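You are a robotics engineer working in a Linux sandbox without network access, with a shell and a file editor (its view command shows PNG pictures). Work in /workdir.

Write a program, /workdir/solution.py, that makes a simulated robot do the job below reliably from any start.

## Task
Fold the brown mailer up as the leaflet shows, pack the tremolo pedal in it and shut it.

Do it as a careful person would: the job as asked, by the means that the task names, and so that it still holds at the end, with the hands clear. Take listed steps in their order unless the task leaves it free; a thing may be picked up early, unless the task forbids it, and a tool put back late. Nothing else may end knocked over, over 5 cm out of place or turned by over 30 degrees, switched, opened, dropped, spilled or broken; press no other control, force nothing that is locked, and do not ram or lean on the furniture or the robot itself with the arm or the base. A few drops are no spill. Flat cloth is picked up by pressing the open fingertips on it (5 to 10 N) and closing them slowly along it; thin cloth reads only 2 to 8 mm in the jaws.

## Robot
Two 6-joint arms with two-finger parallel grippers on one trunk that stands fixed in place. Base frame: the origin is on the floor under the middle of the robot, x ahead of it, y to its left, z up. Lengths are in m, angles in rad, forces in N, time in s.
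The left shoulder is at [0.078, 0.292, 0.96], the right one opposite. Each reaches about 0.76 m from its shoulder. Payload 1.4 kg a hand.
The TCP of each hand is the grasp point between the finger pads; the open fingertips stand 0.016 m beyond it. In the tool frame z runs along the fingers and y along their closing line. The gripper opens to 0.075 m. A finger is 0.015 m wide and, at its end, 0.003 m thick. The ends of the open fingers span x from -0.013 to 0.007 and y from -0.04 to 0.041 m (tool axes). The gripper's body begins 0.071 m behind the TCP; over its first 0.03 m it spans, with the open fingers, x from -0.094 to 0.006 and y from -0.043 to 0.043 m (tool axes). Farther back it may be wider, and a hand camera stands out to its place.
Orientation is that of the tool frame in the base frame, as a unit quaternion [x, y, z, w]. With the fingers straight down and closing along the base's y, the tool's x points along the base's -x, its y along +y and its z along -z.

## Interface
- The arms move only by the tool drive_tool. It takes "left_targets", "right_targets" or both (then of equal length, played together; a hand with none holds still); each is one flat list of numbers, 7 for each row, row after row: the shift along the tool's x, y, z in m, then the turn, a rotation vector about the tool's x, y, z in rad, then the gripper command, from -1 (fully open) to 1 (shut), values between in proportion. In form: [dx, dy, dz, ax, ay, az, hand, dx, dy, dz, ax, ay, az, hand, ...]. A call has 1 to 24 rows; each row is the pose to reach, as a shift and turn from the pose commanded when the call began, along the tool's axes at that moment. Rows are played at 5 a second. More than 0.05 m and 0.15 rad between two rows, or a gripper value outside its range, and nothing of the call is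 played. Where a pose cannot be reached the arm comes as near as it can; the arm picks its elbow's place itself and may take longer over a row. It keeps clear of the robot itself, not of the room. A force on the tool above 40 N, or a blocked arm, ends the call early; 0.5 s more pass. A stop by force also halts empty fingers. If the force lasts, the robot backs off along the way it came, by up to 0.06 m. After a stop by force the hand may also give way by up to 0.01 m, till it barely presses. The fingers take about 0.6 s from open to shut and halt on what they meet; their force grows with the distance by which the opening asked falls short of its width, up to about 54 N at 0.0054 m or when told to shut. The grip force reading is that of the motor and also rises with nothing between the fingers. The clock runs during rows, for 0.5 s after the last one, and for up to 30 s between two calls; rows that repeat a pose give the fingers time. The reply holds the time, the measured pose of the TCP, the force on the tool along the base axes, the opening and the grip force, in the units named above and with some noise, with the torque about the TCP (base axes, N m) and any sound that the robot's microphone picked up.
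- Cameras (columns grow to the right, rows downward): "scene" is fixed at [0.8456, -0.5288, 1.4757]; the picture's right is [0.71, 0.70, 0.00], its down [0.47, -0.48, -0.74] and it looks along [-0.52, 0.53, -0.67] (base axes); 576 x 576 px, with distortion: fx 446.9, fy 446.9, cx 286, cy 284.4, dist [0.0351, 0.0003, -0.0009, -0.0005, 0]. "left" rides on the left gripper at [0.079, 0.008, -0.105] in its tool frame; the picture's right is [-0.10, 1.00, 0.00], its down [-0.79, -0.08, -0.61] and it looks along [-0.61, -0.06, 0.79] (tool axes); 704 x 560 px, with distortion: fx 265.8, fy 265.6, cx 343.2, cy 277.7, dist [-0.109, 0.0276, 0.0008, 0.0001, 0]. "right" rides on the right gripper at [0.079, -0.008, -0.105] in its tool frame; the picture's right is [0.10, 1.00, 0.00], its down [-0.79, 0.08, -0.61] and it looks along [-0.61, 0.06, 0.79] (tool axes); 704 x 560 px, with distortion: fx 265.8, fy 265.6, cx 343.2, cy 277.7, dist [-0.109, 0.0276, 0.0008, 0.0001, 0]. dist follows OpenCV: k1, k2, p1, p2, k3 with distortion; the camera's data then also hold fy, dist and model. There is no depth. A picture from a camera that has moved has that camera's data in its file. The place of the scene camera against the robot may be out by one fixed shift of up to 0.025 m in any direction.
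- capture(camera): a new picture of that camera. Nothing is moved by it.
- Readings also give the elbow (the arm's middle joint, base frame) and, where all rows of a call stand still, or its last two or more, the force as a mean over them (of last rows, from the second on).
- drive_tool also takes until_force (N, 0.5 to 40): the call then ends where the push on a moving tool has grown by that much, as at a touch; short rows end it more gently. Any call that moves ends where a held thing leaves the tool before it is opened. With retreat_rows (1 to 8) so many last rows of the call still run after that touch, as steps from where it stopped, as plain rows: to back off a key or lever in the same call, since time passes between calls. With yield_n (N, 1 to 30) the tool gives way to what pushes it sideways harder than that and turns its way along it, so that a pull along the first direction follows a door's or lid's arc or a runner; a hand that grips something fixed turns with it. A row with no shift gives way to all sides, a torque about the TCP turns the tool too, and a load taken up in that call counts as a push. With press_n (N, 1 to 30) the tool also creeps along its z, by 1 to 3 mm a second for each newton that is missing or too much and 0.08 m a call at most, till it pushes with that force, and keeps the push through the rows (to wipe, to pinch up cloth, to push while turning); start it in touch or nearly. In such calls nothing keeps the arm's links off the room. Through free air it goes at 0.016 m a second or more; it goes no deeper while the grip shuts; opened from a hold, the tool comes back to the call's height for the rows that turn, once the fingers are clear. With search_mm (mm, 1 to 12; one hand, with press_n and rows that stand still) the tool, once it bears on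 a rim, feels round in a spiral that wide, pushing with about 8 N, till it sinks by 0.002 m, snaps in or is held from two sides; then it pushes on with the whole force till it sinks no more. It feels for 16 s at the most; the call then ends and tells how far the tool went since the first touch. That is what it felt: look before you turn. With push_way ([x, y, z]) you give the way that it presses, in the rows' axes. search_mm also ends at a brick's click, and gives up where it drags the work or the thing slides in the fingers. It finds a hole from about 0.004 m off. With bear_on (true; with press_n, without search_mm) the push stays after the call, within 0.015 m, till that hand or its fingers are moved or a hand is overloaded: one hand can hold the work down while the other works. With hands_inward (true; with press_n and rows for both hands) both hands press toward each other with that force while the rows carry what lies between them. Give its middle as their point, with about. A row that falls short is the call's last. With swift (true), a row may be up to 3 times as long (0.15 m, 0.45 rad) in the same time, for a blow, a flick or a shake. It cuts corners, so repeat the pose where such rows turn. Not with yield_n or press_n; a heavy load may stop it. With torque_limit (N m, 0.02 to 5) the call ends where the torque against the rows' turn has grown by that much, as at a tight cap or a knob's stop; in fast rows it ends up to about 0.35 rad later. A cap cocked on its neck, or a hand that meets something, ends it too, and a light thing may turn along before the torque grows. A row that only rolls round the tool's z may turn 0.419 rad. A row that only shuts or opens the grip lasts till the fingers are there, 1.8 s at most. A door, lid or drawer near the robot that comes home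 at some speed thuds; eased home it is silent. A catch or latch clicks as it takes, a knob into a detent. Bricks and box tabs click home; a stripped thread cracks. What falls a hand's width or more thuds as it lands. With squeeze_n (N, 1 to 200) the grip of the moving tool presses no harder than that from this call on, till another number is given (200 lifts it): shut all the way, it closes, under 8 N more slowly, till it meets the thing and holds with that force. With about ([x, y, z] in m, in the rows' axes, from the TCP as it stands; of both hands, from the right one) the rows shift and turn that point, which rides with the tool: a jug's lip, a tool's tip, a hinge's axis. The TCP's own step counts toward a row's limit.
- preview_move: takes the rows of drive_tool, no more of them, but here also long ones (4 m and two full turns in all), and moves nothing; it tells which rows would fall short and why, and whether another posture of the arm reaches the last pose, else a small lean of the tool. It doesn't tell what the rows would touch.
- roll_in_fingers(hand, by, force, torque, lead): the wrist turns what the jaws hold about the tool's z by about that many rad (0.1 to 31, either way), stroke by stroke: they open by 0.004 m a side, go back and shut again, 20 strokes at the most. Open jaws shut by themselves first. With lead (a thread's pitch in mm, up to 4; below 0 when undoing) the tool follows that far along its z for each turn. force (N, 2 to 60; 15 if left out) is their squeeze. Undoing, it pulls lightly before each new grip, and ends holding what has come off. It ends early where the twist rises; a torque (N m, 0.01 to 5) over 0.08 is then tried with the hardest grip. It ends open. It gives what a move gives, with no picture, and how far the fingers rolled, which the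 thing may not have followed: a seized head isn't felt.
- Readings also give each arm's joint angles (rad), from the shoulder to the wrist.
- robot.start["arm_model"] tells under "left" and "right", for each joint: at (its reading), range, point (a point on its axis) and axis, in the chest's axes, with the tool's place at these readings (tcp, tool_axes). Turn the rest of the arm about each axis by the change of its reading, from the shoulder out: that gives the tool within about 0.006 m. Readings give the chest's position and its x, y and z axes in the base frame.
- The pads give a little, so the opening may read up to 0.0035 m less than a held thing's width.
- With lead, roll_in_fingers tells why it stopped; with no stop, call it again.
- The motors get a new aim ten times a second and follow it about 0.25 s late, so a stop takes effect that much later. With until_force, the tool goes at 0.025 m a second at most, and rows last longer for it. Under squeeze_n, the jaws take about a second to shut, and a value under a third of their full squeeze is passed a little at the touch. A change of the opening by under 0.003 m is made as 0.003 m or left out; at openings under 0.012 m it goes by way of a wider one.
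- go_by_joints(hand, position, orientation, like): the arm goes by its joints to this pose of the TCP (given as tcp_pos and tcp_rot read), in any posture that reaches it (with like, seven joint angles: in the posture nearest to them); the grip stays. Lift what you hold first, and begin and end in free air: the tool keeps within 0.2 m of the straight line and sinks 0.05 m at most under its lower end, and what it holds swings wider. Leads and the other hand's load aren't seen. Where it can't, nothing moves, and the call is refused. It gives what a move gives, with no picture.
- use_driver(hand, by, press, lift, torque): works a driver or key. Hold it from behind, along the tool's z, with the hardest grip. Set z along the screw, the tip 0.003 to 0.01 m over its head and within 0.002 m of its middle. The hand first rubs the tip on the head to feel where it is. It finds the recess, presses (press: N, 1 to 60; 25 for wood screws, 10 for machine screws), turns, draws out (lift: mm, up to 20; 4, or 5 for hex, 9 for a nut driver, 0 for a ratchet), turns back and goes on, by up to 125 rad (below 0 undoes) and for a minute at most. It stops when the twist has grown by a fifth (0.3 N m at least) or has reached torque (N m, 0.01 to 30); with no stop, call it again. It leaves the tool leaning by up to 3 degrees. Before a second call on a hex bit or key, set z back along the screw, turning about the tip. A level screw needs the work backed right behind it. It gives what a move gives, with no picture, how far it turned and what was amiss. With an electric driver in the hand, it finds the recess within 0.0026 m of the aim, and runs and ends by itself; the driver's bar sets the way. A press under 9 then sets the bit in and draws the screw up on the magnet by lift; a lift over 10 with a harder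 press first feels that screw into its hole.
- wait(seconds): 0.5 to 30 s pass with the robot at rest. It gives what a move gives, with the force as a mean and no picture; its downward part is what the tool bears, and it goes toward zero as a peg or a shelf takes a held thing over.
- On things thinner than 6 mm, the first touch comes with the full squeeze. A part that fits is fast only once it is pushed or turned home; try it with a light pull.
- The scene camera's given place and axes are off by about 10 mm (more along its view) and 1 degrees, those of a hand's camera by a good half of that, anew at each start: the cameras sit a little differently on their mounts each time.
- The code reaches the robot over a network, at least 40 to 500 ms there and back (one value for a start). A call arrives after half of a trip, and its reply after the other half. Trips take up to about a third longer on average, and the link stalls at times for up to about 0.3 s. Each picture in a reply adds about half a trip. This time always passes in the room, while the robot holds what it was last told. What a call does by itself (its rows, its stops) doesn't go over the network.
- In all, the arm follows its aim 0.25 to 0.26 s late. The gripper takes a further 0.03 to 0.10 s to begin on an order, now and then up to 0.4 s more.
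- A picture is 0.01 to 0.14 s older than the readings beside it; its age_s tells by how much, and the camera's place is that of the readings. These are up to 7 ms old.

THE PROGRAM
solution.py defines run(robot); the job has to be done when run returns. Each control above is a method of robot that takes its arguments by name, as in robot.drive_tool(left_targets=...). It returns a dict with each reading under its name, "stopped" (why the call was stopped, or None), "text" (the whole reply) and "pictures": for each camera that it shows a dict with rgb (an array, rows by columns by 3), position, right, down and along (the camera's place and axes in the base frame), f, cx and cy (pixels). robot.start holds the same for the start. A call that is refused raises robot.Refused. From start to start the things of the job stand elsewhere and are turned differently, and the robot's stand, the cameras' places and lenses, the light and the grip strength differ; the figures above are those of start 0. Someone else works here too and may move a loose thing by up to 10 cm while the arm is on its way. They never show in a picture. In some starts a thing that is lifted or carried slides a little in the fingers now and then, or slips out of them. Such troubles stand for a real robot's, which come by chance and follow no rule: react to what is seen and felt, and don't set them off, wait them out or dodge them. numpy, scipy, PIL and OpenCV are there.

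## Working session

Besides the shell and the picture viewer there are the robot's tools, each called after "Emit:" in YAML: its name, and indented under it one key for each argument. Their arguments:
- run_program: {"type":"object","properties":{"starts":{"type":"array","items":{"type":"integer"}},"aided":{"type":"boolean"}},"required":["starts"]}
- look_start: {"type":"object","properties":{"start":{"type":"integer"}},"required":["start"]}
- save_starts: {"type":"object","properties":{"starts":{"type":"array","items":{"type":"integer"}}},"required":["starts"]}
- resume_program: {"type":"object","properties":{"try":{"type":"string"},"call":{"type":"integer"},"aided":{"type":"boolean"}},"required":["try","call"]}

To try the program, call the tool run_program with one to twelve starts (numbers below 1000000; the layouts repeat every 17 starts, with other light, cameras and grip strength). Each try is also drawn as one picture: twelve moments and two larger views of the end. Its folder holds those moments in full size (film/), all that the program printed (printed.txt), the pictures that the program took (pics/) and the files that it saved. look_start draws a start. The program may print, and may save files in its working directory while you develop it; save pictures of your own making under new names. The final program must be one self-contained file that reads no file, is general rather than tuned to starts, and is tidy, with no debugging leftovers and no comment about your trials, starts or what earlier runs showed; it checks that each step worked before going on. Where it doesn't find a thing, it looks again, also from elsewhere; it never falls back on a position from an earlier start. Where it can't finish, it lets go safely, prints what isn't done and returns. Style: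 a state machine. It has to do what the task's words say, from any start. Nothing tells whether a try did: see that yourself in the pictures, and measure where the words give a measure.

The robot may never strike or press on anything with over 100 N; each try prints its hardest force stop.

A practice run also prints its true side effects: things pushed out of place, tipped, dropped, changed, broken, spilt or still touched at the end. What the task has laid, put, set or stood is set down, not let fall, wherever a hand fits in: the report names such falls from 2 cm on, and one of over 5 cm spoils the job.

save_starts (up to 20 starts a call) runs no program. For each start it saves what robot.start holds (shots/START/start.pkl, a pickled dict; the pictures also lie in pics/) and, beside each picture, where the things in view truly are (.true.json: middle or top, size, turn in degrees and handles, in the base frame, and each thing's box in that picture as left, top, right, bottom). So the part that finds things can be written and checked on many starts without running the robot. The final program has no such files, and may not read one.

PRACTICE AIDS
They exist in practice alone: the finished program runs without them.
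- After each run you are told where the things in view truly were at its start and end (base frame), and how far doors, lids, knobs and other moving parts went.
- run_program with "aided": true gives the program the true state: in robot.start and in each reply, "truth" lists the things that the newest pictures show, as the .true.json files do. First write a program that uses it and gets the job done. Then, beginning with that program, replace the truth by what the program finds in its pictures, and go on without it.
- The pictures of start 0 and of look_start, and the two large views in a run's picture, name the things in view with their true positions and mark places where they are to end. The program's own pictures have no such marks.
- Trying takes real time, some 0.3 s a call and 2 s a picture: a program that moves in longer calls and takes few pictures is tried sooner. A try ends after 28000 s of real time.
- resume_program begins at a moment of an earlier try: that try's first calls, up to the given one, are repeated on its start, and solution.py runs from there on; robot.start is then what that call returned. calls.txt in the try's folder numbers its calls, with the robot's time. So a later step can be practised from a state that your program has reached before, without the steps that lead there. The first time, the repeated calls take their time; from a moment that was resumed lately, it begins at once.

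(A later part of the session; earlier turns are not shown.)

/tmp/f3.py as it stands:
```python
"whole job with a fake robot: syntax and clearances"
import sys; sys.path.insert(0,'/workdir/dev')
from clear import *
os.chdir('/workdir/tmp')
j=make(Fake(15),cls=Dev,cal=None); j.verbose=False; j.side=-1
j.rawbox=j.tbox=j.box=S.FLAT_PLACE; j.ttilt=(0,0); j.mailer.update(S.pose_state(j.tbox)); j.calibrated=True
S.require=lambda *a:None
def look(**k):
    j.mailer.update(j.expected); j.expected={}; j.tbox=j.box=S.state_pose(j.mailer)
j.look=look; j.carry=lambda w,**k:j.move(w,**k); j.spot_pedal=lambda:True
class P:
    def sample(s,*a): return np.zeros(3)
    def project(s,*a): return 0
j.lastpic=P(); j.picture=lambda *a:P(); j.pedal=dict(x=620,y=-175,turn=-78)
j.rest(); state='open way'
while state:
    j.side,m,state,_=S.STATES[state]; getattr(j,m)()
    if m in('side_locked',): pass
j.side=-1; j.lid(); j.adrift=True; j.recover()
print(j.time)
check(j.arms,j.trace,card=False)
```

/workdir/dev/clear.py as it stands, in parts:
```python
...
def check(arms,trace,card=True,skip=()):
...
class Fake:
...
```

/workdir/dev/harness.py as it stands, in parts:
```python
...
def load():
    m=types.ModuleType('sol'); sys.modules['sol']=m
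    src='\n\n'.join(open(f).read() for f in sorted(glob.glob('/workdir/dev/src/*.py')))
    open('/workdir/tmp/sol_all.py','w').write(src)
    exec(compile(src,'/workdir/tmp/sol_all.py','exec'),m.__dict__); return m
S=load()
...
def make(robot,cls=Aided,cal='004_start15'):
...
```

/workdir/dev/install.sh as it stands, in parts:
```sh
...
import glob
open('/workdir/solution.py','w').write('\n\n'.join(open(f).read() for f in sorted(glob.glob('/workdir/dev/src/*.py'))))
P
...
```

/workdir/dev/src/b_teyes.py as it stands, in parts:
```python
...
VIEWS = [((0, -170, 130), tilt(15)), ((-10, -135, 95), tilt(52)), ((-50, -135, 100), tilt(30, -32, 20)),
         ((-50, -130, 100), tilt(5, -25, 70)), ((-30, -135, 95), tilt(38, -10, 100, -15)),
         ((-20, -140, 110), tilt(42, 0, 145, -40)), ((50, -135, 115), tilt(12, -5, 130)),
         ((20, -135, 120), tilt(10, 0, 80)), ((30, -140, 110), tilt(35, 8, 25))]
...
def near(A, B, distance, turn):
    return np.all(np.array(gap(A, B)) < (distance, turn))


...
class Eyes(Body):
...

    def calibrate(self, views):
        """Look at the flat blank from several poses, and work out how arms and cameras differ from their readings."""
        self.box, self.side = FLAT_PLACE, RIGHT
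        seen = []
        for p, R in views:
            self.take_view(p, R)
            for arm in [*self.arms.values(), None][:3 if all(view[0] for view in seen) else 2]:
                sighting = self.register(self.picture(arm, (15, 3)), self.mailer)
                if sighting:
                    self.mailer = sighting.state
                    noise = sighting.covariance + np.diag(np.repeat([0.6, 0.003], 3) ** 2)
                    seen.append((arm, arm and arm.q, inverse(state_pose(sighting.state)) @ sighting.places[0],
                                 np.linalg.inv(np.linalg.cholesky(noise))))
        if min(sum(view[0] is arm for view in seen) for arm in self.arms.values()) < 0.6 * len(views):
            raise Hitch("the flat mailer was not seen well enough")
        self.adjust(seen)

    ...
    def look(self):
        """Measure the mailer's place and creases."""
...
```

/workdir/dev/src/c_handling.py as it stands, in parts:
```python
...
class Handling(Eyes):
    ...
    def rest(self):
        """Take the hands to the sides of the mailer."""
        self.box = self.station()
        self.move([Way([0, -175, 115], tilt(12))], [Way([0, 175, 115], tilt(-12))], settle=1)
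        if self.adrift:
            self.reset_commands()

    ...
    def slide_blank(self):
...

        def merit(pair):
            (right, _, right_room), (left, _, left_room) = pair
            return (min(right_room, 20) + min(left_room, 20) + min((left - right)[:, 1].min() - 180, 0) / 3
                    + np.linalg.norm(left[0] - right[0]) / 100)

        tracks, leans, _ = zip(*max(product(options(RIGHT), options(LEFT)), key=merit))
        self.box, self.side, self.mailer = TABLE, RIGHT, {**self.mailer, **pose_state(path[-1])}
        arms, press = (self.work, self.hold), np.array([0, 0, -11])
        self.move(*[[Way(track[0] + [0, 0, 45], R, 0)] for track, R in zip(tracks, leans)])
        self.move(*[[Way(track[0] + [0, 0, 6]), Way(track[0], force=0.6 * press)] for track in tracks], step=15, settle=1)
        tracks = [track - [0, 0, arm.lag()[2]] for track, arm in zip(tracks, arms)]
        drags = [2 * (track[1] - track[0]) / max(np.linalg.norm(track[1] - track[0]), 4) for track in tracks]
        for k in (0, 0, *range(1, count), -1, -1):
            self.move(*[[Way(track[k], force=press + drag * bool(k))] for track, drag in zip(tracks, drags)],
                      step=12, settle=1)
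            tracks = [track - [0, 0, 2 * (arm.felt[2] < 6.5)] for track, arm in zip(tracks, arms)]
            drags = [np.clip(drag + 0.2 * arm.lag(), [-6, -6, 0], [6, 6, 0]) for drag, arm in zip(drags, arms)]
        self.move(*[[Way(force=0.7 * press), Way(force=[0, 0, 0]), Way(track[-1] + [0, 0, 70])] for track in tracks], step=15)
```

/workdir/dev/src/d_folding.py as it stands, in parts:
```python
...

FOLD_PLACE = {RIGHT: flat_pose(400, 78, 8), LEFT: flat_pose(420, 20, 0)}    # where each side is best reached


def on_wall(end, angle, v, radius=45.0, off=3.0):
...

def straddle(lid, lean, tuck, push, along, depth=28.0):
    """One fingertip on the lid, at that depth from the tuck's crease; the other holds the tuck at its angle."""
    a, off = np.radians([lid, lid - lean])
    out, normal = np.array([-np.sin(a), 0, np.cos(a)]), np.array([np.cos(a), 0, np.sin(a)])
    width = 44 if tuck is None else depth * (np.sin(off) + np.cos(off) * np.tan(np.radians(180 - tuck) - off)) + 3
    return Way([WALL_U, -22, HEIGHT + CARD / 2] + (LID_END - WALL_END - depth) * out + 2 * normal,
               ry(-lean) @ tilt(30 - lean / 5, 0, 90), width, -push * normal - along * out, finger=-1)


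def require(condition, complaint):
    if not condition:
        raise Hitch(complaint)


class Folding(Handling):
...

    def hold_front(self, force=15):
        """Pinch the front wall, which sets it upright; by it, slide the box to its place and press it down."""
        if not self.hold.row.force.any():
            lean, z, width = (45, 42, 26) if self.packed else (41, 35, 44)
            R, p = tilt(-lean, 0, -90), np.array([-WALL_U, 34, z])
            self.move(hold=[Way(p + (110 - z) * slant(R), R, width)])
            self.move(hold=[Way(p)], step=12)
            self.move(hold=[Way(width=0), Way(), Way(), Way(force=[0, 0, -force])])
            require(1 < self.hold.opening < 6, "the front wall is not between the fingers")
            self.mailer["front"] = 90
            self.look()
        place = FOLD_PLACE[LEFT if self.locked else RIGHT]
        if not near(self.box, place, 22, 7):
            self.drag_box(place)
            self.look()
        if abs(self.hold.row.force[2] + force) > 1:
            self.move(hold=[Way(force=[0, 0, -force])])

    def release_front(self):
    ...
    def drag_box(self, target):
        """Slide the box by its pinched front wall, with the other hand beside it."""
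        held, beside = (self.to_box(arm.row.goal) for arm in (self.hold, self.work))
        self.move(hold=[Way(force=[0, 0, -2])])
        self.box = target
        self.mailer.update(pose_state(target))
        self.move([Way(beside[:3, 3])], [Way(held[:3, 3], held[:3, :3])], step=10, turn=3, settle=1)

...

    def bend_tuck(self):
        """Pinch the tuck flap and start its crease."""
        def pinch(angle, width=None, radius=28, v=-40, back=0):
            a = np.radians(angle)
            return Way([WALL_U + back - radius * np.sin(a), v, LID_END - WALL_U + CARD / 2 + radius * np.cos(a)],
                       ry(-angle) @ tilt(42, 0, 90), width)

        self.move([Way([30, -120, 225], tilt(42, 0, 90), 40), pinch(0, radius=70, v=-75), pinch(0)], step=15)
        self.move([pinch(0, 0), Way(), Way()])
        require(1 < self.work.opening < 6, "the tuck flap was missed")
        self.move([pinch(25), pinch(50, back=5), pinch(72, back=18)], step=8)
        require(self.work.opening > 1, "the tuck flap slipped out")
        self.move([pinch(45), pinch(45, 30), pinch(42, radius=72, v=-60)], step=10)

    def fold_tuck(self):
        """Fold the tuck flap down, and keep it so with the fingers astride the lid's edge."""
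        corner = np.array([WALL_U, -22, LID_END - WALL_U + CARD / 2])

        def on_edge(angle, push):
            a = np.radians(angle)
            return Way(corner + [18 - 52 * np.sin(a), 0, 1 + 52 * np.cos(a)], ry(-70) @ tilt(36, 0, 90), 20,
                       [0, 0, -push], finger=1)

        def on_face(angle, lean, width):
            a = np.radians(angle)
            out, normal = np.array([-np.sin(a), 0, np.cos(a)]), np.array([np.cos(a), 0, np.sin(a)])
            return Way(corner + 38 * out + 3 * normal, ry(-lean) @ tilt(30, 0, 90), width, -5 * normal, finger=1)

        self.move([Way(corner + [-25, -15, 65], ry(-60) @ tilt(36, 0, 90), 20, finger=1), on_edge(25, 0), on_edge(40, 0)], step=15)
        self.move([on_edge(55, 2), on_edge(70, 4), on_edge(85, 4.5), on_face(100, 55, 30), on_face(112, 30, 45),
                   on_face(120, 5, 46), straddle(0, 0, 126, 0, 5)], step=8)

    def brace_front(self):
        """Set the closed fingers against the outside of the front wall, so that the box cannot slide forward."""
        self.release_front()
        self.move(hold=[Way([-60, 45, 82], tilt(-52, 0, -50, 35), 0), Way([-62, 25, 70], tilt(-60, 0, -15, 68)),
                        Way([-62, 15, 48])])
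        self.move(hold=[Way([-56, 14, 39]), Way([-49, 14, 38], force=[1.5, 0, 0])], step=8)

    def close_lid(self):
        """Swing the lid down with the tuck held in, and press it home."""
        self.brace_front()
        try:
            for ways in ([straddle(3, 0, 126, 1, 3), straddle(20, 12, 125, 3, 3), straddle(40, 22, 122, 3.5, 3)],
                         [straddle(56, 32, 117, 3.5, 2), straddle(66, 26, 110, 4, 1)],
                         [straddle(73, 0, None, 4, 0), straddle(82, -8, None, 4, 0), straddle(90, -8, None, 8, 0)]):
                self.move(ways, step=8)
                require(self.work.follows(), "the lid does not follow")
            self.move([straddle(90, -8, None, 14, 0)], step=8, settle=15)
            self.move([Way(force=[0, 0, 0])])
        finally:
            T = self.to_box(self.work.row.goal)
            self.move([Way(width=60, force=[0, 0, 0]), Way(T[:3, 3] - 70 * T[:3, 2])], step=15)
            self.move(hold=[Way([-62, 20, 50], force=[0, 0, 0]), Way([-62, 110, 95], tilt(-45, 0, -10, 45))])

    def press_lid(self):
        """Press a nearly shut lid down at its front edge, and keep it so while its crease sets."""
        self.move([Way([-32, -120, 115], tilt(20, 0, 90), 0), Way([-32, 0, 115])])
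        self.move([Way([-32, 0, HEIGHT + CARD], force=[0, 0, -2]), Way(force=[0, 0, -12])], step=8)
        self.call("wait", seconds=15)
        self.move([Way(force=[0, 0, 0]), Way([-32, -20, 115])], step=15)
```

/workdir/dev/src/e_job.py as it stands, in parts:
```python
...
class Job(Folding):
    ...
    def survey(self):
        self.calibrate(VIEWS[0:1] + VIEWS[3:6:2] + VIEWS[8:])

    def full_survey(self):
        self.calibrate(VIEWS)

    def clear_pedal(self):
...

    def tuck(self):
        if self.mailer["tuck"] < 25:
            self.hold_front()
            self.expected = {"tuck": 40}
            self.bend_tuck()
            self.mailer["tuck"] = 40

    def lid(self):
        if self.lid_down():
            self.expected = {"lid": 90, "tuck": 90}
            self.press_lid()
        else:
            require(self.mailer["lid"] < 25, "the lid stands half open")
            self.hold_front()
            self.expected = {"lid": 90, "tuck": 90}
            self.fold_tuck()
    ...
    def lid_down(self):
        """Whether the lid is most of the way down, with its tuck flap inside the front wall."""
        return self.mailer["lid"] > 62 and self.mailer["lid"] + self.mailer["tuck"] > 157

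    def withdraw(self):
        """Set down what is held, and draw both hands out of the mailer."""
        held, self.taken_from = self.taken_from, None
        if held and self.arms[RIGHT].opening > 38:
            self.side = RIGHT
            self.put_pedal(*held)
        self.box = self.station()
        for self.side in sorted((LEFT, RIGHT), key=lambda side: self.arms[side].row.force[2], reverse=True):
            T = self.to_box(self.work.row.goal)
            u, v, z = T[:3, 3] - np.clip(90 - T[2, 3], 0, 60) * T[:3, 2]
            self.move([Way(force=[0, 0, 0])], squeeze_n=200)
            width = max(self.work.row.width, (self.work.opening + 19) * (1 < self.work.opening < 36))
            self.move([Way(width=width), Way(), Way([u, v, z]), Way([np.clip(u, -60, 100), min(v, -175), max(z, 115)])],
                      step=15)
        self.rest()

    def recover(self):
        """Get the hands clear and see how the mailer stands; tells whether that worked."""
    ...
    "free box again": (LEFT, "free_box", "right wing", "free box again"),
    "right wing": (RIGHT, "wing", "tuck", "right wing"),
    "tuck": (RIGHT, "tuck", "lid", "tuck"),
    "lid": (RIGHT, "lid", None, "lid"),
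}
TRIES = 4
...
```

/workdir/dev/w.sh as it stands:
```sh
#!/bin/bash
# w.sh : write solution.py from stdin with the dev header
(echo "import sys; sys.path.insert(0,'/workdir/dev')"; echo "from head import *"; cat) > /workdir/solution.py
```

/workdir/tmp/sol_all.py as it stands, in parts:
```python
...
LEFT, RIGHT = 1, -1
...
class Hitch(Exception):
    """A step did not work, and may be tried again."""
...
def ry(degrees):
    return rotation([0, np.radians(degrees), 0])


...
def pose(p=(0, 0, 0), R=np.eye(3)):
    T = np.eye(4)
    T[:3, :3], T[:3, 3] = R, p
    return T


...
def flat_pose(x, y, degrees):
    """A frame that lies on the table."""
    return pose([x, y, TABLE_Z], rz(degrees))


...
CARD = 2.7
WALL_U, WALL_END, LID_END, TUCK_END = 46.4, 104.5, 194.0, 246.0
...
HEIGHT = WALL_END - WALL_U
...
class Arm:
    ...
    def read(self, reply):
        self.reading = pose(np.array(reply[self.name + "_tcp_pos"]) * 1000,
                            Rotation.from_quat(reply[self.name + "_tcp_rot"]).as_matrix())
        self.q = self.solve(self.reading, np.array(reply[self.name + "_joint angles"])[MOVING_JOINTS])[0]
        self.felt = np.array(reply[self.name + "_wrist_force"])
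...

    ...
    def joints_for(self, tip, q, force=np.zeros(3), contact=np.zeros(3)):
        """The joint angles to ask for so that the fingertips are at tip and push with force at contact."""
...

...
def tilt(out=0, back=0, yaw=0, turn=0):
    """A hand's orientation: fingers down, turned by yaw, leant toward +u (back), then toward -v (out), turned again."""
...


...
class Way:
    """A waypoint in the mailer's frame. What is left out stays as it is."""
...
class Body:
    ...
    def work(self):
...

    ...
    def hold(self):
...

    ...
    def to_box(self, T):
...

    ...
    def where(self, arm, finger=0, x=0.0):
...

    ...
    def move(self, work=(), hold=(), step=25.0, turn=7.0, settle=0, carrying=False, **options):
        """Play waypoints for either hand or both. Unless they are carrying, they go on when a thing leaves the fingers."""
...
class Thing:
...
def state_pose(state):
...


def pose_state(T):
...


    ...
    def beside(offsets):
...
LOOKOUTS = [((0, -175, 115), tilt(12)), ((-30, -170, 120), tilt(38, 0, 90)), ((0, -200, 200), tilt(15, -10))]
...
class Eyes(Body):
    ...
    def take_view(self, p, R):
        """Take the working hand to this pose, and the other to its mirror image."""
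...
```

```bash
cd /workdir/dev; cp -r src src_old8; cat > /tmp/e100.py <<'E'
def sub(f,a,b):
    f='/workdir/dev/src/'+f; s=open(f).read(); assert s.count(a)==1,(f,a,s.count(a)); open(f,'w').write(s.replace(a,b))
# 1 survey
sub('b_teyes.py','''    def calibrate(self, views):
        """Look at the flat blank from several poses, and work out how arms and cameras differ from their readings."""''',
'''    def calibrate(self, views, least):
        """Work out how arms and cameras differ from their readings, from at least so many views of the flat blank."""''')
sub('b_teyes.py','''for arm in self.arms.values()) < 0.6 * len(views):''','''for arm in self.arms.values()) < least:''')
sub('e_job.py','''self.calibrate(VIEWS[0:1] + VIEWS[3:6:2] + VIEWS[8:])''','''self.calibrate(VIEWS[0:1] + VIEWS[3:6:2] + VIEWS[8:], 3)''')
sub('e_job.py','''    def full_survey(self):
        self.calibrate(VIEWS)''','''    def full_survey(self):
        self.calibrate(VIEWS, 3)''')
sub('e_job.py','''        self.calibrate(VIEWS)
        require(near''','''        self.calibrate(VIEWS, 6)
        require(near''')
# 2 slide
sub('c_handling.py','''        arms, press = (self.work, self.hold), np.array([0, 0, -11])
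        self.move(*[[Way(track[0] + [0, 0, 45], R, 0)] for track, R in zip(tracks, leans)])
        self.move(*[[Way(track[0] + [0, 0, 6]), Way(track[0], force=0.6 * press)] for track in tracks], step=15, settle=1)
''','''        arms, lengths = (self.work, self.hold), [np.linalg.norm(track[-1] - track[0]) + 1 for track in tracks]
        presses = [np.array([0, 0, -5 - 8 * length / max(lengths)]) for length in lengths]     # or it pins the blank
        self.move(*[[Way(track[0] + [0, 0, 45], R, 0)] for track, R in zip(tracks, leans)])
        self.move(*[[Way(track[0] + [0, 0, 6]), Way(track[0], force=[0, 0, -6])] for track in tracks], step=15, settle=1)
''')
sub('c_handling.py','''            self.move(*[[Way(track[k], force=press + drag * bool(k))] for track, drag in zip(tracks, drags)],
                      step=12, settle=1)
            tracks = [track - [0, 0, 2 * (arm.felt[2] < 6.5)] for track, arm in zip(tracks, arms)]
''','''            self.move(*[[Way(track[k], force=press + drag * bool(k))] for track, press, drag in zip(tracks, presses, drags)],
                      step=12, settle=1)
            tracks = [track - [0, 0, 2 * (arm.felt[2] < -0.55 * press[2])] for track, press, arm in zip(tracks, presses, arms)]
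''')
sub('c_handling.py','''        self.move(*[[Way(force=0.7 * press), Way(force=[0, 0, 0]), Way(track[-1] + [0, 0, 70])] for track in tracks], step=15)''',
'''        self.move(*[[Way(force=0.7 * press), Way(force=[0, 0, 0]), Way(track[-1] + [0, 0, 70])]
                    for track, press in zip(tracks, presses)], step=15)''')
sub('c_handling.py','''        presses = [np.array([0, 0, -5 - 8 * length / max(lengths)]) for length in lengths]     # or it pins the blank
''','''        # The hand with the shorter way presses less, or the blank would pivot about it.
        presses = [np.array([0, 0, -5 - 8 * length / max(lengths)]) for length in lengths]
''')
# 3 brace
sub('d_folding.py','''        self.move(hold=[Way([-60, 45, 82], tilt(-52, 0, -50, 35), 0), Way([-62, 25, 70], tilt(-60, 0, -15, 68)),
                        Way([-62, 15, 48])])
        self.move(hold=[Way([-56, 14, 39]), Way([-49, 14, 38], force=[1.5, 0, 0])], step=8)''',
'''        self.move(hold=[Way([-60, 45, 82], tilt(-52, 0, -50, 35), 0), Way([-61, 20, 68], tilt(-59, 0, -13, 63)),
                        Way([-60, 0, 40])])
        self.move(hold=[Way([-56, -6, 28]), Way([-49, -6, 27], force=[1.5, 0, 0])], step=8)''')
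sub('d_folding.py','''            self.move(hold=[Way([-62, 20, 50], force=[0, 0, 0]), Way([-62, 110, 95], tilt(-45, 0, -10, 45))])''',
'''            self.move(hold=[Way([-60, 0, 34], force=[0, 0, 0]), Way([-62, 110, 95], tilt(-45, 0, -10, 45))])''')
# 4 hold_front
sub('d_folding.py','''FOLD_PLACE = {RIGHT: flat_pose(400, 78, 8), LEFT: flat_pose(420, 20, 0)}    # where each side is best reached
''','''FOLD_PLACE = {RIGHT: flat_pose(400, 78, 8), LEFT: flat_pose(420, 20, 0)}    # where each side is best reached
LID_PLACE = flat_pose(433, 20, 0)       # where a hand fits between the box and the robot
''')
sub('d_folding.py','''        place = FOLD_PLACE[LEFT if self.locked else RIGHT]
        if not near(self.box, place, 22, 7):
            self.drag_box(place)
            self.look()
        if abs(self.hold.row.force[2] + force) > 1:
            self.move(hold=[Way(force=[0, 0, -force])])
''','''        place = FOLD_PLACE[LEFT if self.locked else RIGHT] if place is None else place
        for slack in (1, 1.3, 1.6):
            if not near(self.box, place, slack * distance, slack * turn):
                self.drag_box(place)
                self.look()
        if abs(self.hold.row.force[2] + force) > 1:
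            self.move(hold=[Way(force=[0, 0, -force])])
''')
sub('d_folding.py','''    def hold_front(self, force=15):
        """Pinch the front wall, which sets it upright; by it, slide the box to its place and press it down."""''',
'''    def hold_front(self, force=15, place=None, distance=22, turn=7):
        """Pinch the front wall, which sets it upright; by it, slide the box near its place and press it down."""''')
sub('d_folding.py','''        held, beside = (self.to_box(arm.row.goal) for arm in (self.hold, self.work))
''','''        held, (u, v, z) = self.to_box(self.hold.row.goal), self.to_box(self.work.row.goal)[:3, 3]
''')
sub('d_folding.py','''self.move([Way(beside[:3, 3])], [Way(held''','''self.move([Way([min(u, 0), v, z])], [Way(held''')
# 6 lid retry
sub('d_folding.py','''def straddle(lid, lean''','''def on_tuck(lid, slope, width=None, radius=28, v=-40):
    """The fingers round the tuck flap, with the lid and the flap leaning forward by these angles."""
    leans, lengths = np.radians([lid, slope]), np.array([LID_END - WALL_END, radius])
    return Way([WALL_U - lengths @ np.sin(leans), v, HEIGHT + CARD / 2 + lengths @ np.cos(leans)],
               ry(-min(slope, 80)) @ tilt(42, 0, 90), width)


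def straddle(lid, lean''')
sub('d_folding.py','''    def bend_tuck(self):
        """Pinch the tuck flap and start its crease."""
        def pinch(angle, width=None, radius=28, v=-40, back=0):
            a = np.radians(angle)
            return Way([WALL_U + back - radius * np.sin(a), v, LID_END - WALL_U + CARD / 2 + radius * np.cos(a)],
                       ry(-angle) @ tilt(42, 0, 90), width)

        self.move([Way([30, -120, 225], tilt(42, 0, 90), 40), pinch(0, radius=70, v=-75), pinch(0)], step=15)
        self.move([pinch(0, 0), Way(), Way()])
        require(1 < self.work.opening < 6, "the tuck flap was missed")
        self.move([pinch(25), pinch(50, back=5), pinch(72, back=18)], step=8)
        require(self.work.opening > 1, "the tuck flap slipped out")
        self.move([pinch(45), pinch(45, 30), pinch(42, radius=72, v=-60)], step=10)
''','''    def pinch_tuck(self, lid, slope):
        self.move([on_tuck(lid, slope, 40, 76, -120), on_tuck(lid, slope, 40, 70, -75), on_tuck(lid, slope)], step=15)
        self.move([Way(width=0), Way(), Way()])
        require(1 < self.work.opening < 6, "the tuck flap was missed")

    def release_tuck(self):
        require(self.work.opening > 1, "the tuck flap slipped out")
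        self.move([on_tuck(0, 45), Way(width=30), on_tuck(0, 42, radius=72, v=-60)], step=10)

    def bend_tuck(self):
        """Start the tuck flap's crease."""
        self.pinch_tuck(0, 0)
        self.move([on_tuck(0, 25), on_tuck(-3.2, 50), on_tuck(-11.6, 72)], step=8)
        self.release_tuck()

    def raise_lid(self):
        """By its tuck flap, bend a lid that has stayed part way down back so far that it springs to upright."""
        lid, slope = self.mailer["lid"], self.mailer["lid"] + self.mailer["tuck"]
        self.pinch_tuck(lid, slope)
        self.move([on_tuck(lid / 2, slope / 2 + 20), on_tuck(0, 35), on_tuck(-25, -10), Way(), Way(), on_tuck(0, 30)], step=8)
        self.release_tuck()
        self.move([Way([-22, -130, 190]), Way([-22, -110, 118], tilt(10))])
''')
sub('d_folding.py','''        self.move([Way(corner + [-25, -15, 65], ry(-60)''','''        if self.where(self.work)[1] < -90:
            self.move([on_tuck(0, 42, 30, 72, -120)])
        self.move([Way(corner + [-25, -15, 65], ry(-60)''')
sub('e_job.py','''    def tuck(self):
        if self.mailer["tuck"] < 25:
            self.hold_front()
            self.expected = {"tuck": 40}
            self.bend_tuck()
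            self.mailer["tuck"] = 40

    def lid(self):
        if self.lid_down():
            self.expected = {"lid": 90, "tuck": 90}
            self.press_lid()
        else:
            require(self.mailer["lid"] < 25, "the lid stands half open")
            self.hold_front()
''','''    def place_box(self):
        if not self.lid_down():
            self.hold_front(place=LID_PLACE, distance=7, turn=4)

    def lid_up(self):
        if self.mailer["lid"] > 7 and not self.lid_down():
            self.hold_front(place=LID_PLACE)
            self.expected = {"lid": 0, "tuck": 40}
            self.raise_lid()
            self.look()
            require(self.mailer["lid"] < 15, "the lid does not stay up")

    def tuck(self):
        if self.mailer["tuck"] < 25:
            self.expected = {"tuck": 40}
            self.bend_tuck()
            self.mailer["tuck"] = 40

    def lid(self):
        if self.lid_down():
            self.expected = {"lid": 90, "tuck": 90}
            self.press_lid()
        else:
''')
sub('e_job.py','''    "right wing": (RIGHT, "wing", "tuck", "right wing"),
    "tuck": (RIGHT, "tuck", "lid", "tuck"),
    "lid": (RIGHT, "lid", None, "lid"),
''','''    "right wing": (RIGHT, "wing", "place box", "right wing"),
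    "lid up": (RIGHT, "lid_up", "place box", "lid up"),
    "place box": (RIGHT, "place_box", "tuck", "place box"),
    "tuck": (RIGHT, "tuck", "lid", "place box"),
    "lid": (RIGHT, "lid", None, "lid up"),
''')
# 5 withdraw
sub('e_job.py','''            T = self.to_box(self.work.row.goal)
            u, v, z = T[:3, 3] - np.clip(90 - T[2, 3], 0, 60) * T[:3, 2]
            self.move([Way(force=[0, 0, 0])], squeeze_n=200)
            width = max(self.work.row.width, (self.work.opening + 19) * (1 < self.work.opening < 36))
            self.move([Way(width=width), Way(), Way([u, v, z]), Way([np.clip(u, -60, 100), min(v, -175), max(z, 115)])],
                      step=15)
        self.rest()
''','''            for along_fingers in (True, False):
                with suppress(Hitch):
                    self.draw_out(along_fingers)
                    break
        self.rest()

    def draw_out(self, along_fingers):
        """Let go with the working hand, back it off along its fingers or else upward, and take it to the side."""
        T = self.to_box(self.work.row.goal)
        way = -T[:3, 2] if along_fingers else np.array([0, -0.4, 1])
        u, v, z = T[:3, 3] + np.clip(90 - T[2, 3], 0, 60) * way
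        self.move([Way(force=[0, 0, 0])], squeeze_n=200)
        width = max(self.work.row.width, (self.work.opening + 19) * (1 < self.work.opening < 36))
        aside = [np.clip(u, -60 if along_fingers else 0, 100), min(v, -175), max(z, 115)]
        self.move([Way(width=width), Way(), Way([u, v, z]), Way(aside, None if along_fingers else tilt(12))], step=15)
''')
E
python3 /tmp/e100.py; sed -i 's/^j.rest(); state=/j.lid_ajar=lambda:False\nj.rest(); state=/' /tmp/f3.py
python3 - <<'E'
s=open('/tmp/f3.py').read()
s=s.replace("j.side=-1; j.lid(); j.adrift=True; j.recover()","j.side=-1; j.lid(); j.mailer.update(lid=16,tuck=65,x=405,turn=-25); j.box=j.tbox=S.state_pose(j.mailer); j.adrift=True; j.recover(); j.side=-1; n0=j.ncall; j.lid_up(); j.place_box(); j.tuck(); j.lid(); print('retry from',n0)")
open('/tmp/f3.py','w').write(s)
E
time python3 /tmp/f3.py | cut -c1-200 | tail -50
```

```text
retry from 240
744.2000000000003
9 lift_wing l.f11 leaflet -2; l.plate leaflet -4
15 start_back l.plate leaflet -11; l.m5 leaflet -12
16 start_back l.m5 leaflet -9; l.plate leaflet -11
17 raise_back l.plate leaflet -7
20 raise_back l.plate leaflet -7; l.m5 leaflet -16
121 fold_ear l.plate leaflet -2; l.m5 leaflet -8
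122 fold_ear l.plate leaflet -0; l.m5 leaflet -5
213 fold_tuck L.plate R.f11 11
219 close_lid cmd L.plate R.f11 8
220 close_lid cmd L.plate R.f10 13
248 pinch_tuck r elbow 5; r j4 -15; cmd r j4 1
249 pinch_tuck r j4 0; cmd r j4 1
251 raise_lid r j4 1; r miss -16
256 fold_tuck L.plate R.f11 11
262 close_lid cmd L.plate R.f11 8
263 close_lid cmd L.plate R.f10 13
real	1m12.120s
user	1m11.846s
sys	0m0.404s
```

```bash
cd /workdir; cat > /tmp/t1.py <<'E'
import sys; sys.path.insert(0,'/workdir/dev')
from clear import *
j=make(Fake(15),cls=Dev,cal=None); a=j.arms[-1]
box=S.LID_PLACE
def room(p,R):
    q,miss=a.joints_for(box@S.pose(p,R),a.home); m=np.degrees(np.minimum(q-a.limits[:,0],a.limits[:,1]-q)); return '%3.0f(j%d)'%(m.min()-miss,m.argmin()+1)
for lid,slope in ((-25,-10),(0,0),(0,45),(-11.6,72),(10,65),(15,80),(25,90),(35,100)):
  for cap in (60,70,80):
    if slope<=60 and cap>60: continue
    print(lid,slope,cap,end=': ')
    for out in (30,42,55,68,80,90):
        R=S.ry(-min(slope,cap))@S.tilt(out,0,90)
        print(out,room(S.on_tuck(lid,slope).p,R),room(S.on_tuck(lid,slope,None,60,-90).p,R),end=' | ')
    print()
E
python3 /tmp/t1.py
```

```text
-25 -10 60: 30 -34(j4) -41(j4) | 42 -19(j4) -35(j4) | 55  24(j4)   6(j4) | 68  22(j5)  20(j5) | 80  13(j5)   9(j5) | 90  10(j5)   4(j5) | 
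0 0 60: 30  22(j4)  15(j4) | 42  36(j4)  26(j4) | 55  38(j5)  35(j5) | 68  26(j5)  22(j5) | 80  16(j5)  11(j5) | 90  11(j5)   4(j5) | 
0 45 60: 30  53(j3)  44(j3) | 42  47(j3)  39(j3) | 55  43(j3)  37(j3) | 68  38(j5)  32(j5) | 80  23(j5)  17(j5) | 90  12(j4)   6(j5) | 
-11.6 72 60: 30  42(j3)  29(j3) | 42  38(j3)  26(j3) | 55  36(j4)  25(j3) | 68  29(j4)  28(j3) | 80  22(j4)  18(j5) | 90   9(j4)   4(j4) | 
-11.6 72 70: 30  32(j4)  24(j3) | 42  25(j4)  21(j3) | 55  20(j4)  18(j4) | 68  17(j4)  15(j4) | 80  14(j4)  13(j4) | 90   7(j4)   2(j4) | 
-11.6 72 80: 30  28(j4)  23(j3) | 42  22(j4)  18(j4) | 55  17(j4)  14(j4) | 68  15(j4)  12(j4) | 80  12(j4)  11(j4) | 90   7(j4)   1(j4) | 
10 65 60: 30  37(j3)  25(j3) | 42  32(j3)  20(j3) | 55  30(j3)  19(j3) | 68  26(j4)  22(j3) | 80  18(j4)  19(j5) | 90   4(j4)   0(j4) | 
10 65 70: 30  34(j3)  21(j3) | 42  29(j3)  18(j3) | 55  25(j4)  17(j3) | 68  19(j4)  20(j3) | 80  13(j4)  15(j4) | 90   3(j4)  -1(j4) | 
10 65 80: 30  34(j3)  21(j3) | 42  29(j3)  18(j3) | 55  25(j4)  17(j3) | 68  19(j4)  20(j3) | 80  13(j4)  15(j4) | 90   3(j4)  -1(j4) | 
15 80 60: 30  34(j3)  21(j3) | 42  29(j3)  17(j3) | 55  27(j3)  16(j3) | 68  22(j4)  18(j3) | 80  14(j4)  13(j4) | 90   1(j4)  -6(j4) | 
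15 80 70: 30  28(j4)  16(j3) | 42  20(j4)  12(j3) | 55  13(j4)   8(j4) | 68   9(j4)   5(j4) | 80   6(j4)   2(j4) | 90  -1(j4)  -8(j4) | 
15 80 80: 30   7(j4)  -3(j4) | 42   1(j4)  -9(j4) | 55  -3(j4) -12(j4) | 68  -3(j4) -11(j4) | 80  -2(j4)  -9(j4) | 90  -3(j4) -10(j4) | 
25 90 60: 30  32(j3)  18(j3) | 42  26(j3)  13(j3) | 55  24(j3)  12(j3) | 68  17(j4)  13(j4) | 80   9(j4)   5(j4) | 90  -4(j4) -12(j4) | 
25 90 70: 30  24(j4)  13(j3) | 42  15(j4)   6(j4) | 55   8(j4)  -1(j4) | 68   4(j4)  -4(j4) | 80   0(j4)  -6(j4) | 90  -6(j4) -15(j4) | 
25 90 80: 30   2(j4) -10(j4) | 42  -4(j4) -19(j4) | 55  -8(j4) -22(j4) | 68  -9(j4) -20(j4) | 80  -8(j4) -17(j4) | 90  -8(j4) -17(j4) | 
35 100 60: 30  29(j3)  15(j3) | 42  24(j3)  10(j3) | 55  19(j4)   9(j3) | 68  11(j4)   3(j4) | 80   3(j4)  -3(j4) | 90  -9(j4) -19(j4) | 
35 100 70: 30  20(j4)   8(j4) | 42  10(j4)  -4(j4) | 55   2(j4) -12(j4) | 68  -2(j4) -14(j4) | 80  -5(j4) -15(j4) | 90 -11(j4) -22(j4) | 
35 100 80: 30  -2(j4) -18(j4) | 42 -10(j4) -28(j4) | 55 -14(j4) -32(j4) | 68 -15(j4) -30(j4) | 80 -13(j4) -25(j4) | 90 -13(j4) -24(j4) | 
```

```bash
cd /workdir; cat > /tmp/e101.py <<'E'
def sub(f,a,b):
    f='/workdir/dev/src/'+f; s=open(f).read(); assert s.count(a)==1,(f,a,s.count(a)); open(f,'w').write(s.replace(a,b))
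sub('d_folding.py','ry(-min(slope, 80)) @ tilt(42, 0, 90), width)','ry(-min(slope, 72 - max(lid, 0) / 2)) @ tilt(42, 0, 90), width)')
sub('d_folding.py','on_tuck(-25, -10)','on_tuck(-27, 4)')
E
python3 /tmp/e101.py; cat > /tmp/t2.py <<'E'
import sys; sys.path.insert(0,'/workdir/dev')
from clear import *
os.chdir('/workdir/tmp')
for lid,tuck in ((15,65),(30,68)):
    j=make(Fake(15),cls=Dev,cal=None); j.verbose=False; j.side=-1
    j.rawbox=j.tbox=j.box=S.FOLD_PLACE[1]; j.ttilt=(0,0); j.mailer.update(S.pose_state(j.tbox)); j.calibrated=True; j.packed=True
    A={'front':90,'back':90,'lid':lid,'tuck':tuck}
    for s in (1,-1): A.update({('front ear',s):90,('back ear',s):90,('outer',s):90,('top',s):83,('inner',s):97,('wing',s):90})
    j.mailer.update(A); j.tang=dict(A); j.locked={'front'}
    S.require=lambda *a:None
    def look(**k):
        j.mailer.update(j.expected); j.expected={}; j.tbox=j.box=S.state_pose(j.mailer); j.tang.update({k:j.mailer[k] for k in A})
    j.look=look; j.lid_ajar=lambda:False
    j.take_view(*S.LOOKOUTS[0]); j.lid_up(); j.place_box(); j.tuck(); j.lid()
    print('----',lid); check(j.arms,j.trace,card=True)
E
python3 /tmp/t2.py | cut -c1-220
```

```text
---- 15
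6 pinch_tuck r elbow 5; r j3 6
16 fold_tuck L.plate R.f11 11
22 close_lid cmd L.plate R.f11 8
23 close_lid cmd L.plate R.f10 13
---- 30
6 pinch_tuck r elbow 3; r j3 4; cmd r j3 4
17 fold_tuck L.plate R.f11 11
23 close_lid cmd L.plate R.f11 8
24 close_lid cmd L.plate R.f10 13
```

```bash
cd /workdir; cat > /tmp/e102.py <<'E'
def sub(f,a,b):
    f='/workdir/dev/src/'+f; s=open(f).read(); assert s.count(a)==1,(f,a,s.count(a)); open(f,'w').write(s.replace(a,b))
sub('d_folding.py','''        self.move([on_tuck(lid, slope, 40, 76, -120), on_tuck(lid, slope, 40, 70, -75), on_tuck(lid, slope)], step=15)
''','''        reach = 72 - slope / 3
        self.move([on_tuck(lid, slope, 40, reach, -120), on_tuck(lid, slope, 40, reach, -75), on_tuck(lid, slope)], step=15)
''')
E
python3 /tmp/e102.py; python3 /tmp/t2.py | cut -c1-220; cat dev/head.py
```

```text
---- 15
6 pinch_tuck r elbow 11
16 fold_tuck L.plate R.f11 11
22 close_lid cmd L.plate R.f11 8
23 close_lid cmd L.plate R.f10 13
---- 30
6 pinch_tuck r elbow 10
17 fold_tuck L.plate R.f11 11
23 close_lid cmd L.plate R.f11 8
24 close_lid cmd L.plate R.f10 13
import sys; sys.path.insert(0,'/workdir/dev')
from harness import *
Way=S.Way; tilt=S.tilt; on_wall=S.on_wall; square_to_wall=S.square_to_wall
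def fine(j): j.fine=1
def mid(j): j.fine=2
def coarse(j): j.fine=0
def pic(j): j.snap('scene')
def ck(j): j.checkpoint('ck')
def left(j): j.side=1
def right(j): j.side=-1
def ang(j): j.say('      ',' '.join('%s%.1f'%(SH[k],j.tang[k]) for k in (('outer',j.side),('top',j.side),('inner',j.side),'front','back')))
```

```bash
cd /workdir; ls shots | tr '\n' ' '; ls runs/099_start127; head -c 600 runs/099_start127/calls.txt; python3 - <<'E'
import pickle
for i in (121,131):
    s=pickle.load(open(f'/workdir/shots/{i}/start.pkl','rb')); print(i,s['left_tcp_pos'],s['right_tcp_pos'])
E
for i in $(seq 0 16); do python3 - <<E
import json,glob
f=sorted(glob.glob('/workdir/shots/$i/pics/*scene*.true.json'))
if f:
    d=json.load(open(f[0])); d=d if isinstance(d,list) else d.get('things',d)
    print($i,[(t['centre'],t['yaw']) for t in d if t['name']=='brown mailer'])
E
done
```

```text
0 1 10 11 12 121 127 13 131 14 15 16 2 3 4 5 6 7 8 9 calls.txt
film
film.png
pics
printed.txt
solution.py
1 1.9 s drive_tool
2 2.1 s capture
3 2.8 s capture
4 3.4 s capture
5 7.2 s drive_tool
6 7.4 s capture
7 7.9 s capture
8 10.5 s drive_tool
9 10.7 s capture
10 11.3 s capture
11 15.6 s drive_tool
12 15.7 s capture
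13 16.3 s capture
14 21.1 s drive_tool
15 21.3 s capture
16 26.3 s drive_tool
17 26.4 s capture
18 28.2 s drive_tool
19 31.1 s drive_tool
20 33.1 s drive_tool
21 34.2 s drive_tool
22 36.4 s drive_tool
23 37.8 s drive_tool
24 40.8 s drive_tool
25 43.0 s drive_tool
26 43.2 s capture
27 44.2 s capture
28 44.5 s capture
29 48.5 s drive_tool
30 50.7 s drive_tool
31 52.0 s drive_tool
32 53.1121 [0.3366, 0.2042, 0.9531] [0.2818, -0.4293, 0.9769]
131 [0.3053, 0.1391, 1.0137] [0.3422, -0.5077, 0.9516]
0 [([0.336, 0.086, 0.741], -75.0)]
1 [([0.377, 0.016, 0.741], -55.0)]
2 [([0.364, 0.123, 0.741], -122.0)]
3 [([0.25, 0.147, 0.741], -33.0)]
4 [([0.359, -0.012, 0.741], -40.0)]
5 [([0.411, 0.191, 0.741], -114.0)]
6 [([0.429, 0.17, 0.741], -67.0)]
7 [([0.315, 0.035, 0.741], -56.0)]
8 [([0.331, 0.025, 0.741], -62.0)]
9 [([0.331, 0.143, 0.741], -40.0)]
10 [([0.306, 0.101, 0.741], -16.0)]
11 [([0.332, 0.119, 0.741], -58.0)]
12 [([0.301, 0.073, 0.741], -9.0)]
13 [([0.337, 0.14, 0.741], -62.0)]
14 [([0.355, 0.024, 0.741], -32.0)]
15 [([0.38, 0.055, 0.741], -80.0)]
16 [([0.276, 0.076, 0.741], -28.0)]
```

```bash
cd /workdir; dev/w.sh <<'E'
ABORT={(429,170):1,(377,16):1,(359,-12):2,(355,24):2,(331,143):2,(250,147):2}
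def run(robot):
    c=[t['centre'] for t in robot.start['truth'] if t['name']=='brown mailer'][0]
    stage=next((v for k,v in ABORT.items() if abs(k[0]-c[0]*1000)<3 and abs(k[1]-c[1]*1000)<3),0)
    req=S.require; n=[0]
    def require(ok,why):
        if why=='the lid does not follow':
            n[0]+=1
            if n[0]==stage: raise S.Hitch('test abort at stage %d'%stage)
        req(ok,why)
    S.require=require
    go(robot,tries=4)
E
```

```text
(no output)
```

Emit:
run_program:
  starts: [121,127,131,105,146,101,107,106,116,111,108,103]
  aided: true

```text
start 121: the program ran to its end; ended at 943 s after 428 calls; force stops 0; side effects: none; picture: runs/101_start121/film.png
truly, at the start (base frame, m): brown mailer middle [0.364, 0.123, 0.741], turned -122.0 degrees; tremolo pedal middle [0.457, -0.13, 0.756], turned 81.0 degrees; brown mailer inside top [0.367, 0.12, 0.743], turned -122.0 degrees; brown mailer left front ear middle [0.354, 0.246, 0.741], turned to -0.0 degrees (shut 90.0, open 0.0); brown mailer front wall middle [0.3, 0.162, 0.741], turned to 0.0 degrees (shut 90.0, open 0.0); brown mailer left outer wall middle [0.423, 0.218, 0.741], turned to -0.0 degrees (shut 90.0, open 0.0); brown mailer left wall top middle [0.44, 0.246, 0.741], turned to -0.0 degrees (shut 90.0, open 0.0); brown mailer left inner wall middle [0.457, 0.272, 0.741], turned to -0.0 degrees (shut 90.0, open 0.0); brown mailer left back ear middle [0.48, 0.168, 0.741], turned to 0.0 degrees (shut 90.0, open 0.0); brown mailer back wall middle [0.428, 0.083, 0.741], turned to -0.0 degrees (shut 90.0, open 0.0); brown mailer right front ear middle [0.248, 0.077, 0.741], turned to -0.0 degrees (shut 90.0, open 0.0); brown mailer right outer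 wall middle [0.304, 0.027, 0.741], turned to -0.0 degrees (shut 90.0, open 0.0); brown mailer right back ear middle [0.374, -0.001, 0.741], turned to 0.0 degrees (shut 90.0, open 0.0); brown mailer right wall top middle [0.287, 0.0, 0.741], turned to -0.0 degrees (shut 90.0, open 0.0); brown mailer left lid wing middle [0.54, 0.123, 0.741], turned to 0.0 degrees (shut 90.0, open 0.0); brown mailer lid middle [0.491, 0.044, 0.741], turned to -0.0 degrees (shut 90.0, open 0.0)
truly, at the end (base frame, m): brown mailer left wall top middle [0.426, 0.105, 0.8], turned to 80.6 degrees (shut 90.0, open 0.0); brown mailer right wall top middle [0.415, -0.055, 0.8], turned to 82.1 degrees (shut 90.0, open 0.0); brown mailer left outer wall middle [0.426, 0.108, 0.771], turned to 89.6 degrees (shut 90.0, open 0.0); brown mailer right outer wall middle [0.415, -0.058, 0.771], turned to 89.6 degrees (shut 90.0, open 0.0); brown mailer left inner wall middle [0.425, 0.101, 0.772], turned to 98.6 degrees (shut 90.0, open 0.0); brown mailer right inner wall middle [0.415, -0.051, 0.772], turned to 97.1 degrees (shut 90.0, open 0.0); brown mailer right lid wing middle [0.417, -0.047, 0.777], turned to 90.1 degrees (shut 90.0, open 0.0); brown mailer lid middle [0.421, 0.025, 0.798], turned to 91.2 degrees (shut 90.0, open 0.0); brown mailer tuck flap middle [0.376, 0.028, 0.77], turned to 88.4 degrees (shut 90.0, open 0.0); brown mailer back wall middle [0.466, 0.022, 0.771], turned to 91.3 degrees (shut 90.0, open 0.0); brown mailer front wall middle [0.374, 0.028, 0.77], turned to 89.1 degrees (shut 90.0, open 0.0); green mini plug middle [0.544, -0.282, 0.754], turned -90.0 degrees; green mini plug middle [0.544, -0.318, 0.754], turned -90.0 degrees; yellow mini plug middle [0.544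, -0.352, 0.754], turned -90.0 degrees; yellow mini plug middle [0.544, -0.388, 0.754], turned -90.0 degrees; green synth cable middle [0.655, -0.3, 0.751]
truly, parts that move: brown mailer left front ear turns from 90 (shut) to 0 (open) degrees: -0 at the start, -29.1 to 162.5 on the way, 89.4 at the end; brown mailer front wall turns from 90 (shut) to 0 (open) degrees: 0 at the start, 0 to 147.2 on the way, 89.1 at the end; brown mailer left outer wall turns from 90 (shut) to 0 (open) degrees: -0 at the start, -0.1 to 90.5 on the way, 89.6 at the end; brown mailer left wall top turns from 90 (shut) to 0 (open) degrees: -0 at the start, -0.6 to 98.7 on the way, 80.6 at the end; brown mailer left inner wall turns from 90 (shut) to 0 (open) degrees: -0 at the start, -0 to 112.2 on the way, 98.6 at the end; brown mailer left back ear turns from 90 (shut) to 0 (open) degrees: 0 at the start, -33.8 to 167.9 on the way, 89.4 at the end; brown mailer back wall turns from 90 (shut) to 0 (open) degrees: -0 at the start, -0 to 148.3 on the way, 91.3 at the end; brown mailer right front ear turns from 90 (shut) to 0 (open) degrees: -0 at the start, -29.1 to 162.6 on the way, 89.4 at the end

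start 127: the program ran to its end; ended at 868 s after 403 calls; force stops 0; side effects: none; picture: runs/101_start127/film.png
truly, at the start (base frame, m): brown mailer middle [0.331, 0.025, 0.741], turned -62.0 degrees; tremolo pedal middle [0.61, -0.123, 0.756], turned 150.0 degrees; brown mailer inside top [0.335, 0.027, 0.743], turned -62.0 degrees; brown mailer left outer wall middle [0.278, 0.124, 0.741], turned to -0.0 degrees (shut 90.0, open 0.0); brown mailer left back ear middle [0.349, 0.148, 0.741], turned to 0.0 degrees (shut 90.0, open 0.0); brown mailer left wall top middle [0.262, 0.152, 0.741], turned to -0.0 degrees (shut 90.0, open 0.0); brown mailer right inner wall middle [0.415, -0.13, 0.741], turned to -0.0 degrees (shut 90.0, open 0.0); brown mailer left inner wall middle [0.247, 0.18, 0.741], turned to -0.0 degrees (shut 90.0, open 0.0); brown mailer right front ear middle [0.314, -0.098, 0.741], turned to -0.0 degrees (shut 90.0, open 0.0); brown mailer right wall top middle [0.4, -0.102, 0.741], turned to -0.0 degrees (shut 90.0, open 0.0); brown mailer back wall middle [0.398, 0.061, 0.741], turned to -0.0 degrees (shut 90.0, open 0.0); brown mailer left front ear middle [0.219, 0.078, 0.741], turned to -0.0 degrees (shut 90.0, open 0.0); brown mailer right outer wall middle [0.385, -0.074, 0.741], turned to -0.0 degrees (shut 90.0, open 0.0); brown mailer left lid wing middle [0.418, 0.178, 0.741], turned to 0.0 degrees (shut 90.0, open 0.0); brown mailer front wall middle [0.265, -0.011, 0.741], turned to 0.0 degrees (shut 90.0, open 0.0); brown mailer lid middle [0.463, 0.096, 0.741], turned to -0.0 degrees (shut 90.0, open 0.0)
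truly, at the end (base frame, m): brown mailer left wall top middle [0.44, 0.099, 0.8], turned to 82.4 degrees (shut 90.0, open 0.0); brown mailer right wall top middle [0.431, -0.061, 0.8], turned to 81.7 degrees (shut 90.0, open 0.0); brown mailer left outer wall middle [0.44, 0.102, 0.771], turned to 89.6 degrees (shut 90.0, open 0.0); brown mailer right outer wall middle [0.431, -0.065, 0.771], turned to 89.6 degrees (shut 90.0, open 0.0); brown mailer left inner wall middle [0.439, 0.095, 0.772], turned to 96.8 degrees (shut 90.0, open 0.0); brown mailer right inner wall middle [0.431, -0.058, 0.772], turned to 97.5 degrees (shut 90.0, open 0.0); brown mailer right lid wing middle [0.433, -0.053, 0.777], turned to 90.3 degrees (shut 90.0, open 0.0); brown mailer lid middle [0.436, 0.019, 0.797], turned to 91.4 degrees (shut 90.0, open 0.0); brown mailer back wall middle [0.481, 0.016, 0.771], turned to 91.2 degrees (shut 90.0, open 0.0); brown mailer tuck flap middle [0.391, 0.021, 0.77], turned to 88.1 degrees (shut 90.0, open 0.0); brown mailer front wall middle [0.388, 0.021, 0.77], turned to 89.2 degrees (shut 90.0, open 0.0); mailer leaflet middle [0.685, 0.311, 0.873], turned -29.0 degrees; green mini plug middle [0.726, -0.098, 0.754], turned -45.0 degrees; green mini plug middle [0.751, -0.123, 0.754], turned -45.0 degrees; yellow mini plug middle [0.775, -0.147, 0.754], turned -45.0 degrees; yellow mini plug middle [0.8, -0.173, 0.754], turned -45.0 degrees
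truly, parts that move: brown mailer left outer wall turns from 90 (shut) to 0 (open) degrees: -0 at the start, -0.1 to 90.5 on the way, 89.6 at the end; brown mailer left back ear turns from 90 (shut) to 0 (open) degrees: 0 at the start, -41.1 to 168 on the way, 89.4 at the end; brown mailer left wall top turns from 90 (shut) to 0 (open) degrees: -0 at the start, -0.4 to 98.6 on the way, 82.4 at the end; brown mailer right inner wall turns from 90 (shut) to 0 (open) degrees: -0 at the start, -0 to 111.9 on the way, 97.5 at the end; brown mailer left inner wall turns from 90 (shut) to 0 (open) degrees: -0 at the start, -0 to 111.6 on the way, 96.8 at the end; brown mailer right front ear turns from 90 (shut) to 0 (open) degrees: -0 at the start, -29.5 to 163.1 on the way, 89.4 at the end; brown mailer right wall top turns from 90 (shut) to 0 (open) degrees: -0 at the start, -0.5 to 98.9 on the way, 81.7 at the end; brown mailer back wall turns from 90 (shut) to 0 (open) degrees: -0 at the start, -0 to 150 on the way, 91.2 at the end

start 131: the program ran to its end; ended at 725 s after 363 calls; force stops 0; side effects: none; picture: runs/101_start131/film.png
truly, at the start (base frame, m): brown mailer middle [0.301, 0.073, 0.741], turned -9.0 degrees; tremolo pedal middle [0.565, -0.128, 0.756], turned 162.0 degrees; brown mailer inside top [0.301, 0.077, 0.743], turned -9.0 degrees; brown mailer back wall middle [0.313, 0.148, 0.741], turned to -0.0 degrees (shut 90.0, open 0.0); brown mailer lid middle [0.325, 0.221, 0.741], turned to -0.0 degrees (shut 90.0, open 0.0); brown mailer left back ear middle [0.214, 0.162, 0.741], turned to 0.0 degrees (shut 90.0, open 0.0); brown mailer right back ear middle [0.411, 0.13, 0.741], turned to 0.0 degrees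 (shut 90.0, open 0.0); brown mailer left lid wing middle [0.233, 0.235, 0.741], turned to 0.0 degrees (shut 90.0, open 0.0); brown mailer right lid wing middle [0.416, 0.206, 0.741], turned to 0.0 degrees (shut 90.0, open 0.0); brown mailer left outer wall middle [0.19, 0.091, 0.741], turned to -0.0 degrees (shut 90.0, open 0.0); brown mailer right outer wall middle [0.412, 0.055, 0.741], turned to -0.0 degrees (shut 90.0, open 0.0); brown mailer tuck flap middle [0.336, 0.29, 0.741], turned to -0.0 degrees (shut 90.0, open 0.0); brown mailer front wall middle [0.289, -0.001, 0.741], turned to 0.0 degrees (shut 90.0, open 0.0); brown mailer left wall top middle [0.158, 0.097, 0.741], turned to -0.0 degrees (shut 90.0, open 0.0); brown mailer right wall top middle [0.444, 0.05, 0.741], turned to -0.0 degrees (shut 90.0, open 0.0); brown mailer left front ear middle [0.19, 0.016, 0.741], turned to -0.0 degrees (shut 90.0, open 0.0)
truly, at the end (base frame, m): brown mailer middle [0.407, 0.079, 0.741], turned -79.0 degrees; tremolo pedal middle [0.662, -0.164, 0.761], turned -179.0 degrees; brown mailer inside top [0.411, 0.08, 0.743], turned -79.0 degrees; brown mailer left lid wing middle [0.462, 0.184, 0.841], turned to 20.8 degrees (shut 90.0, open 0.0); brown mailer right lid wing middle [0.505, 0.004, 0.838], turned to -1.1 degrees (shut 90.0, open 0.0); brown mailer left inner wall middle [0.373, 0.252, 0.742], turned to 0.1 degrees (shut 90.0, open 0.0); brown mailer right inner wall middle [0.442, -0.093, 0.743], turned to 1.1 degrees (shut 90.0, open 0.0); brown mailer left wall top middle [0.379, 0.221, 0.742], turned to -0.1 degrees (shut 90.0, open 0.0); brown mailer right wall top middle [0.436, -0.063, 0.742], turned to 1.1 degrees (shut 90.0, open 0.0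); brown mailer left front ear middle [0.336, 0.166, 0.769], turned to -15.4 degrees (shut 90.0, open 0.0); brown mailer left back ear middle [0.446, 0.189, 0.766], turned to -11.6 degrees (shut 90.0, open 0.0); brown mailer left outer wall middle [0.385, 0.19, 0.742], turned to 0.4 degrees (shut 90.0, open 0.0); brown mailer right back ear middle [0.459, 0.009, 0.774], turned to 92.3 degrees (shut 90.0, open 0.0); brown mailer right front ear middle [0.396, -0.003, 0.77], turned to 93.1 degrees (shut 90.0, open 0.0); brown mailer right outer wall middle [0.43, -0.031, 0.742], turned to 0.3 degrees (shut 90.0, open 0.0); brown mailer lid middle [0.487, 0.095, 0.839], turned to -0.3 degrees (shut 90.0, open 0.0)
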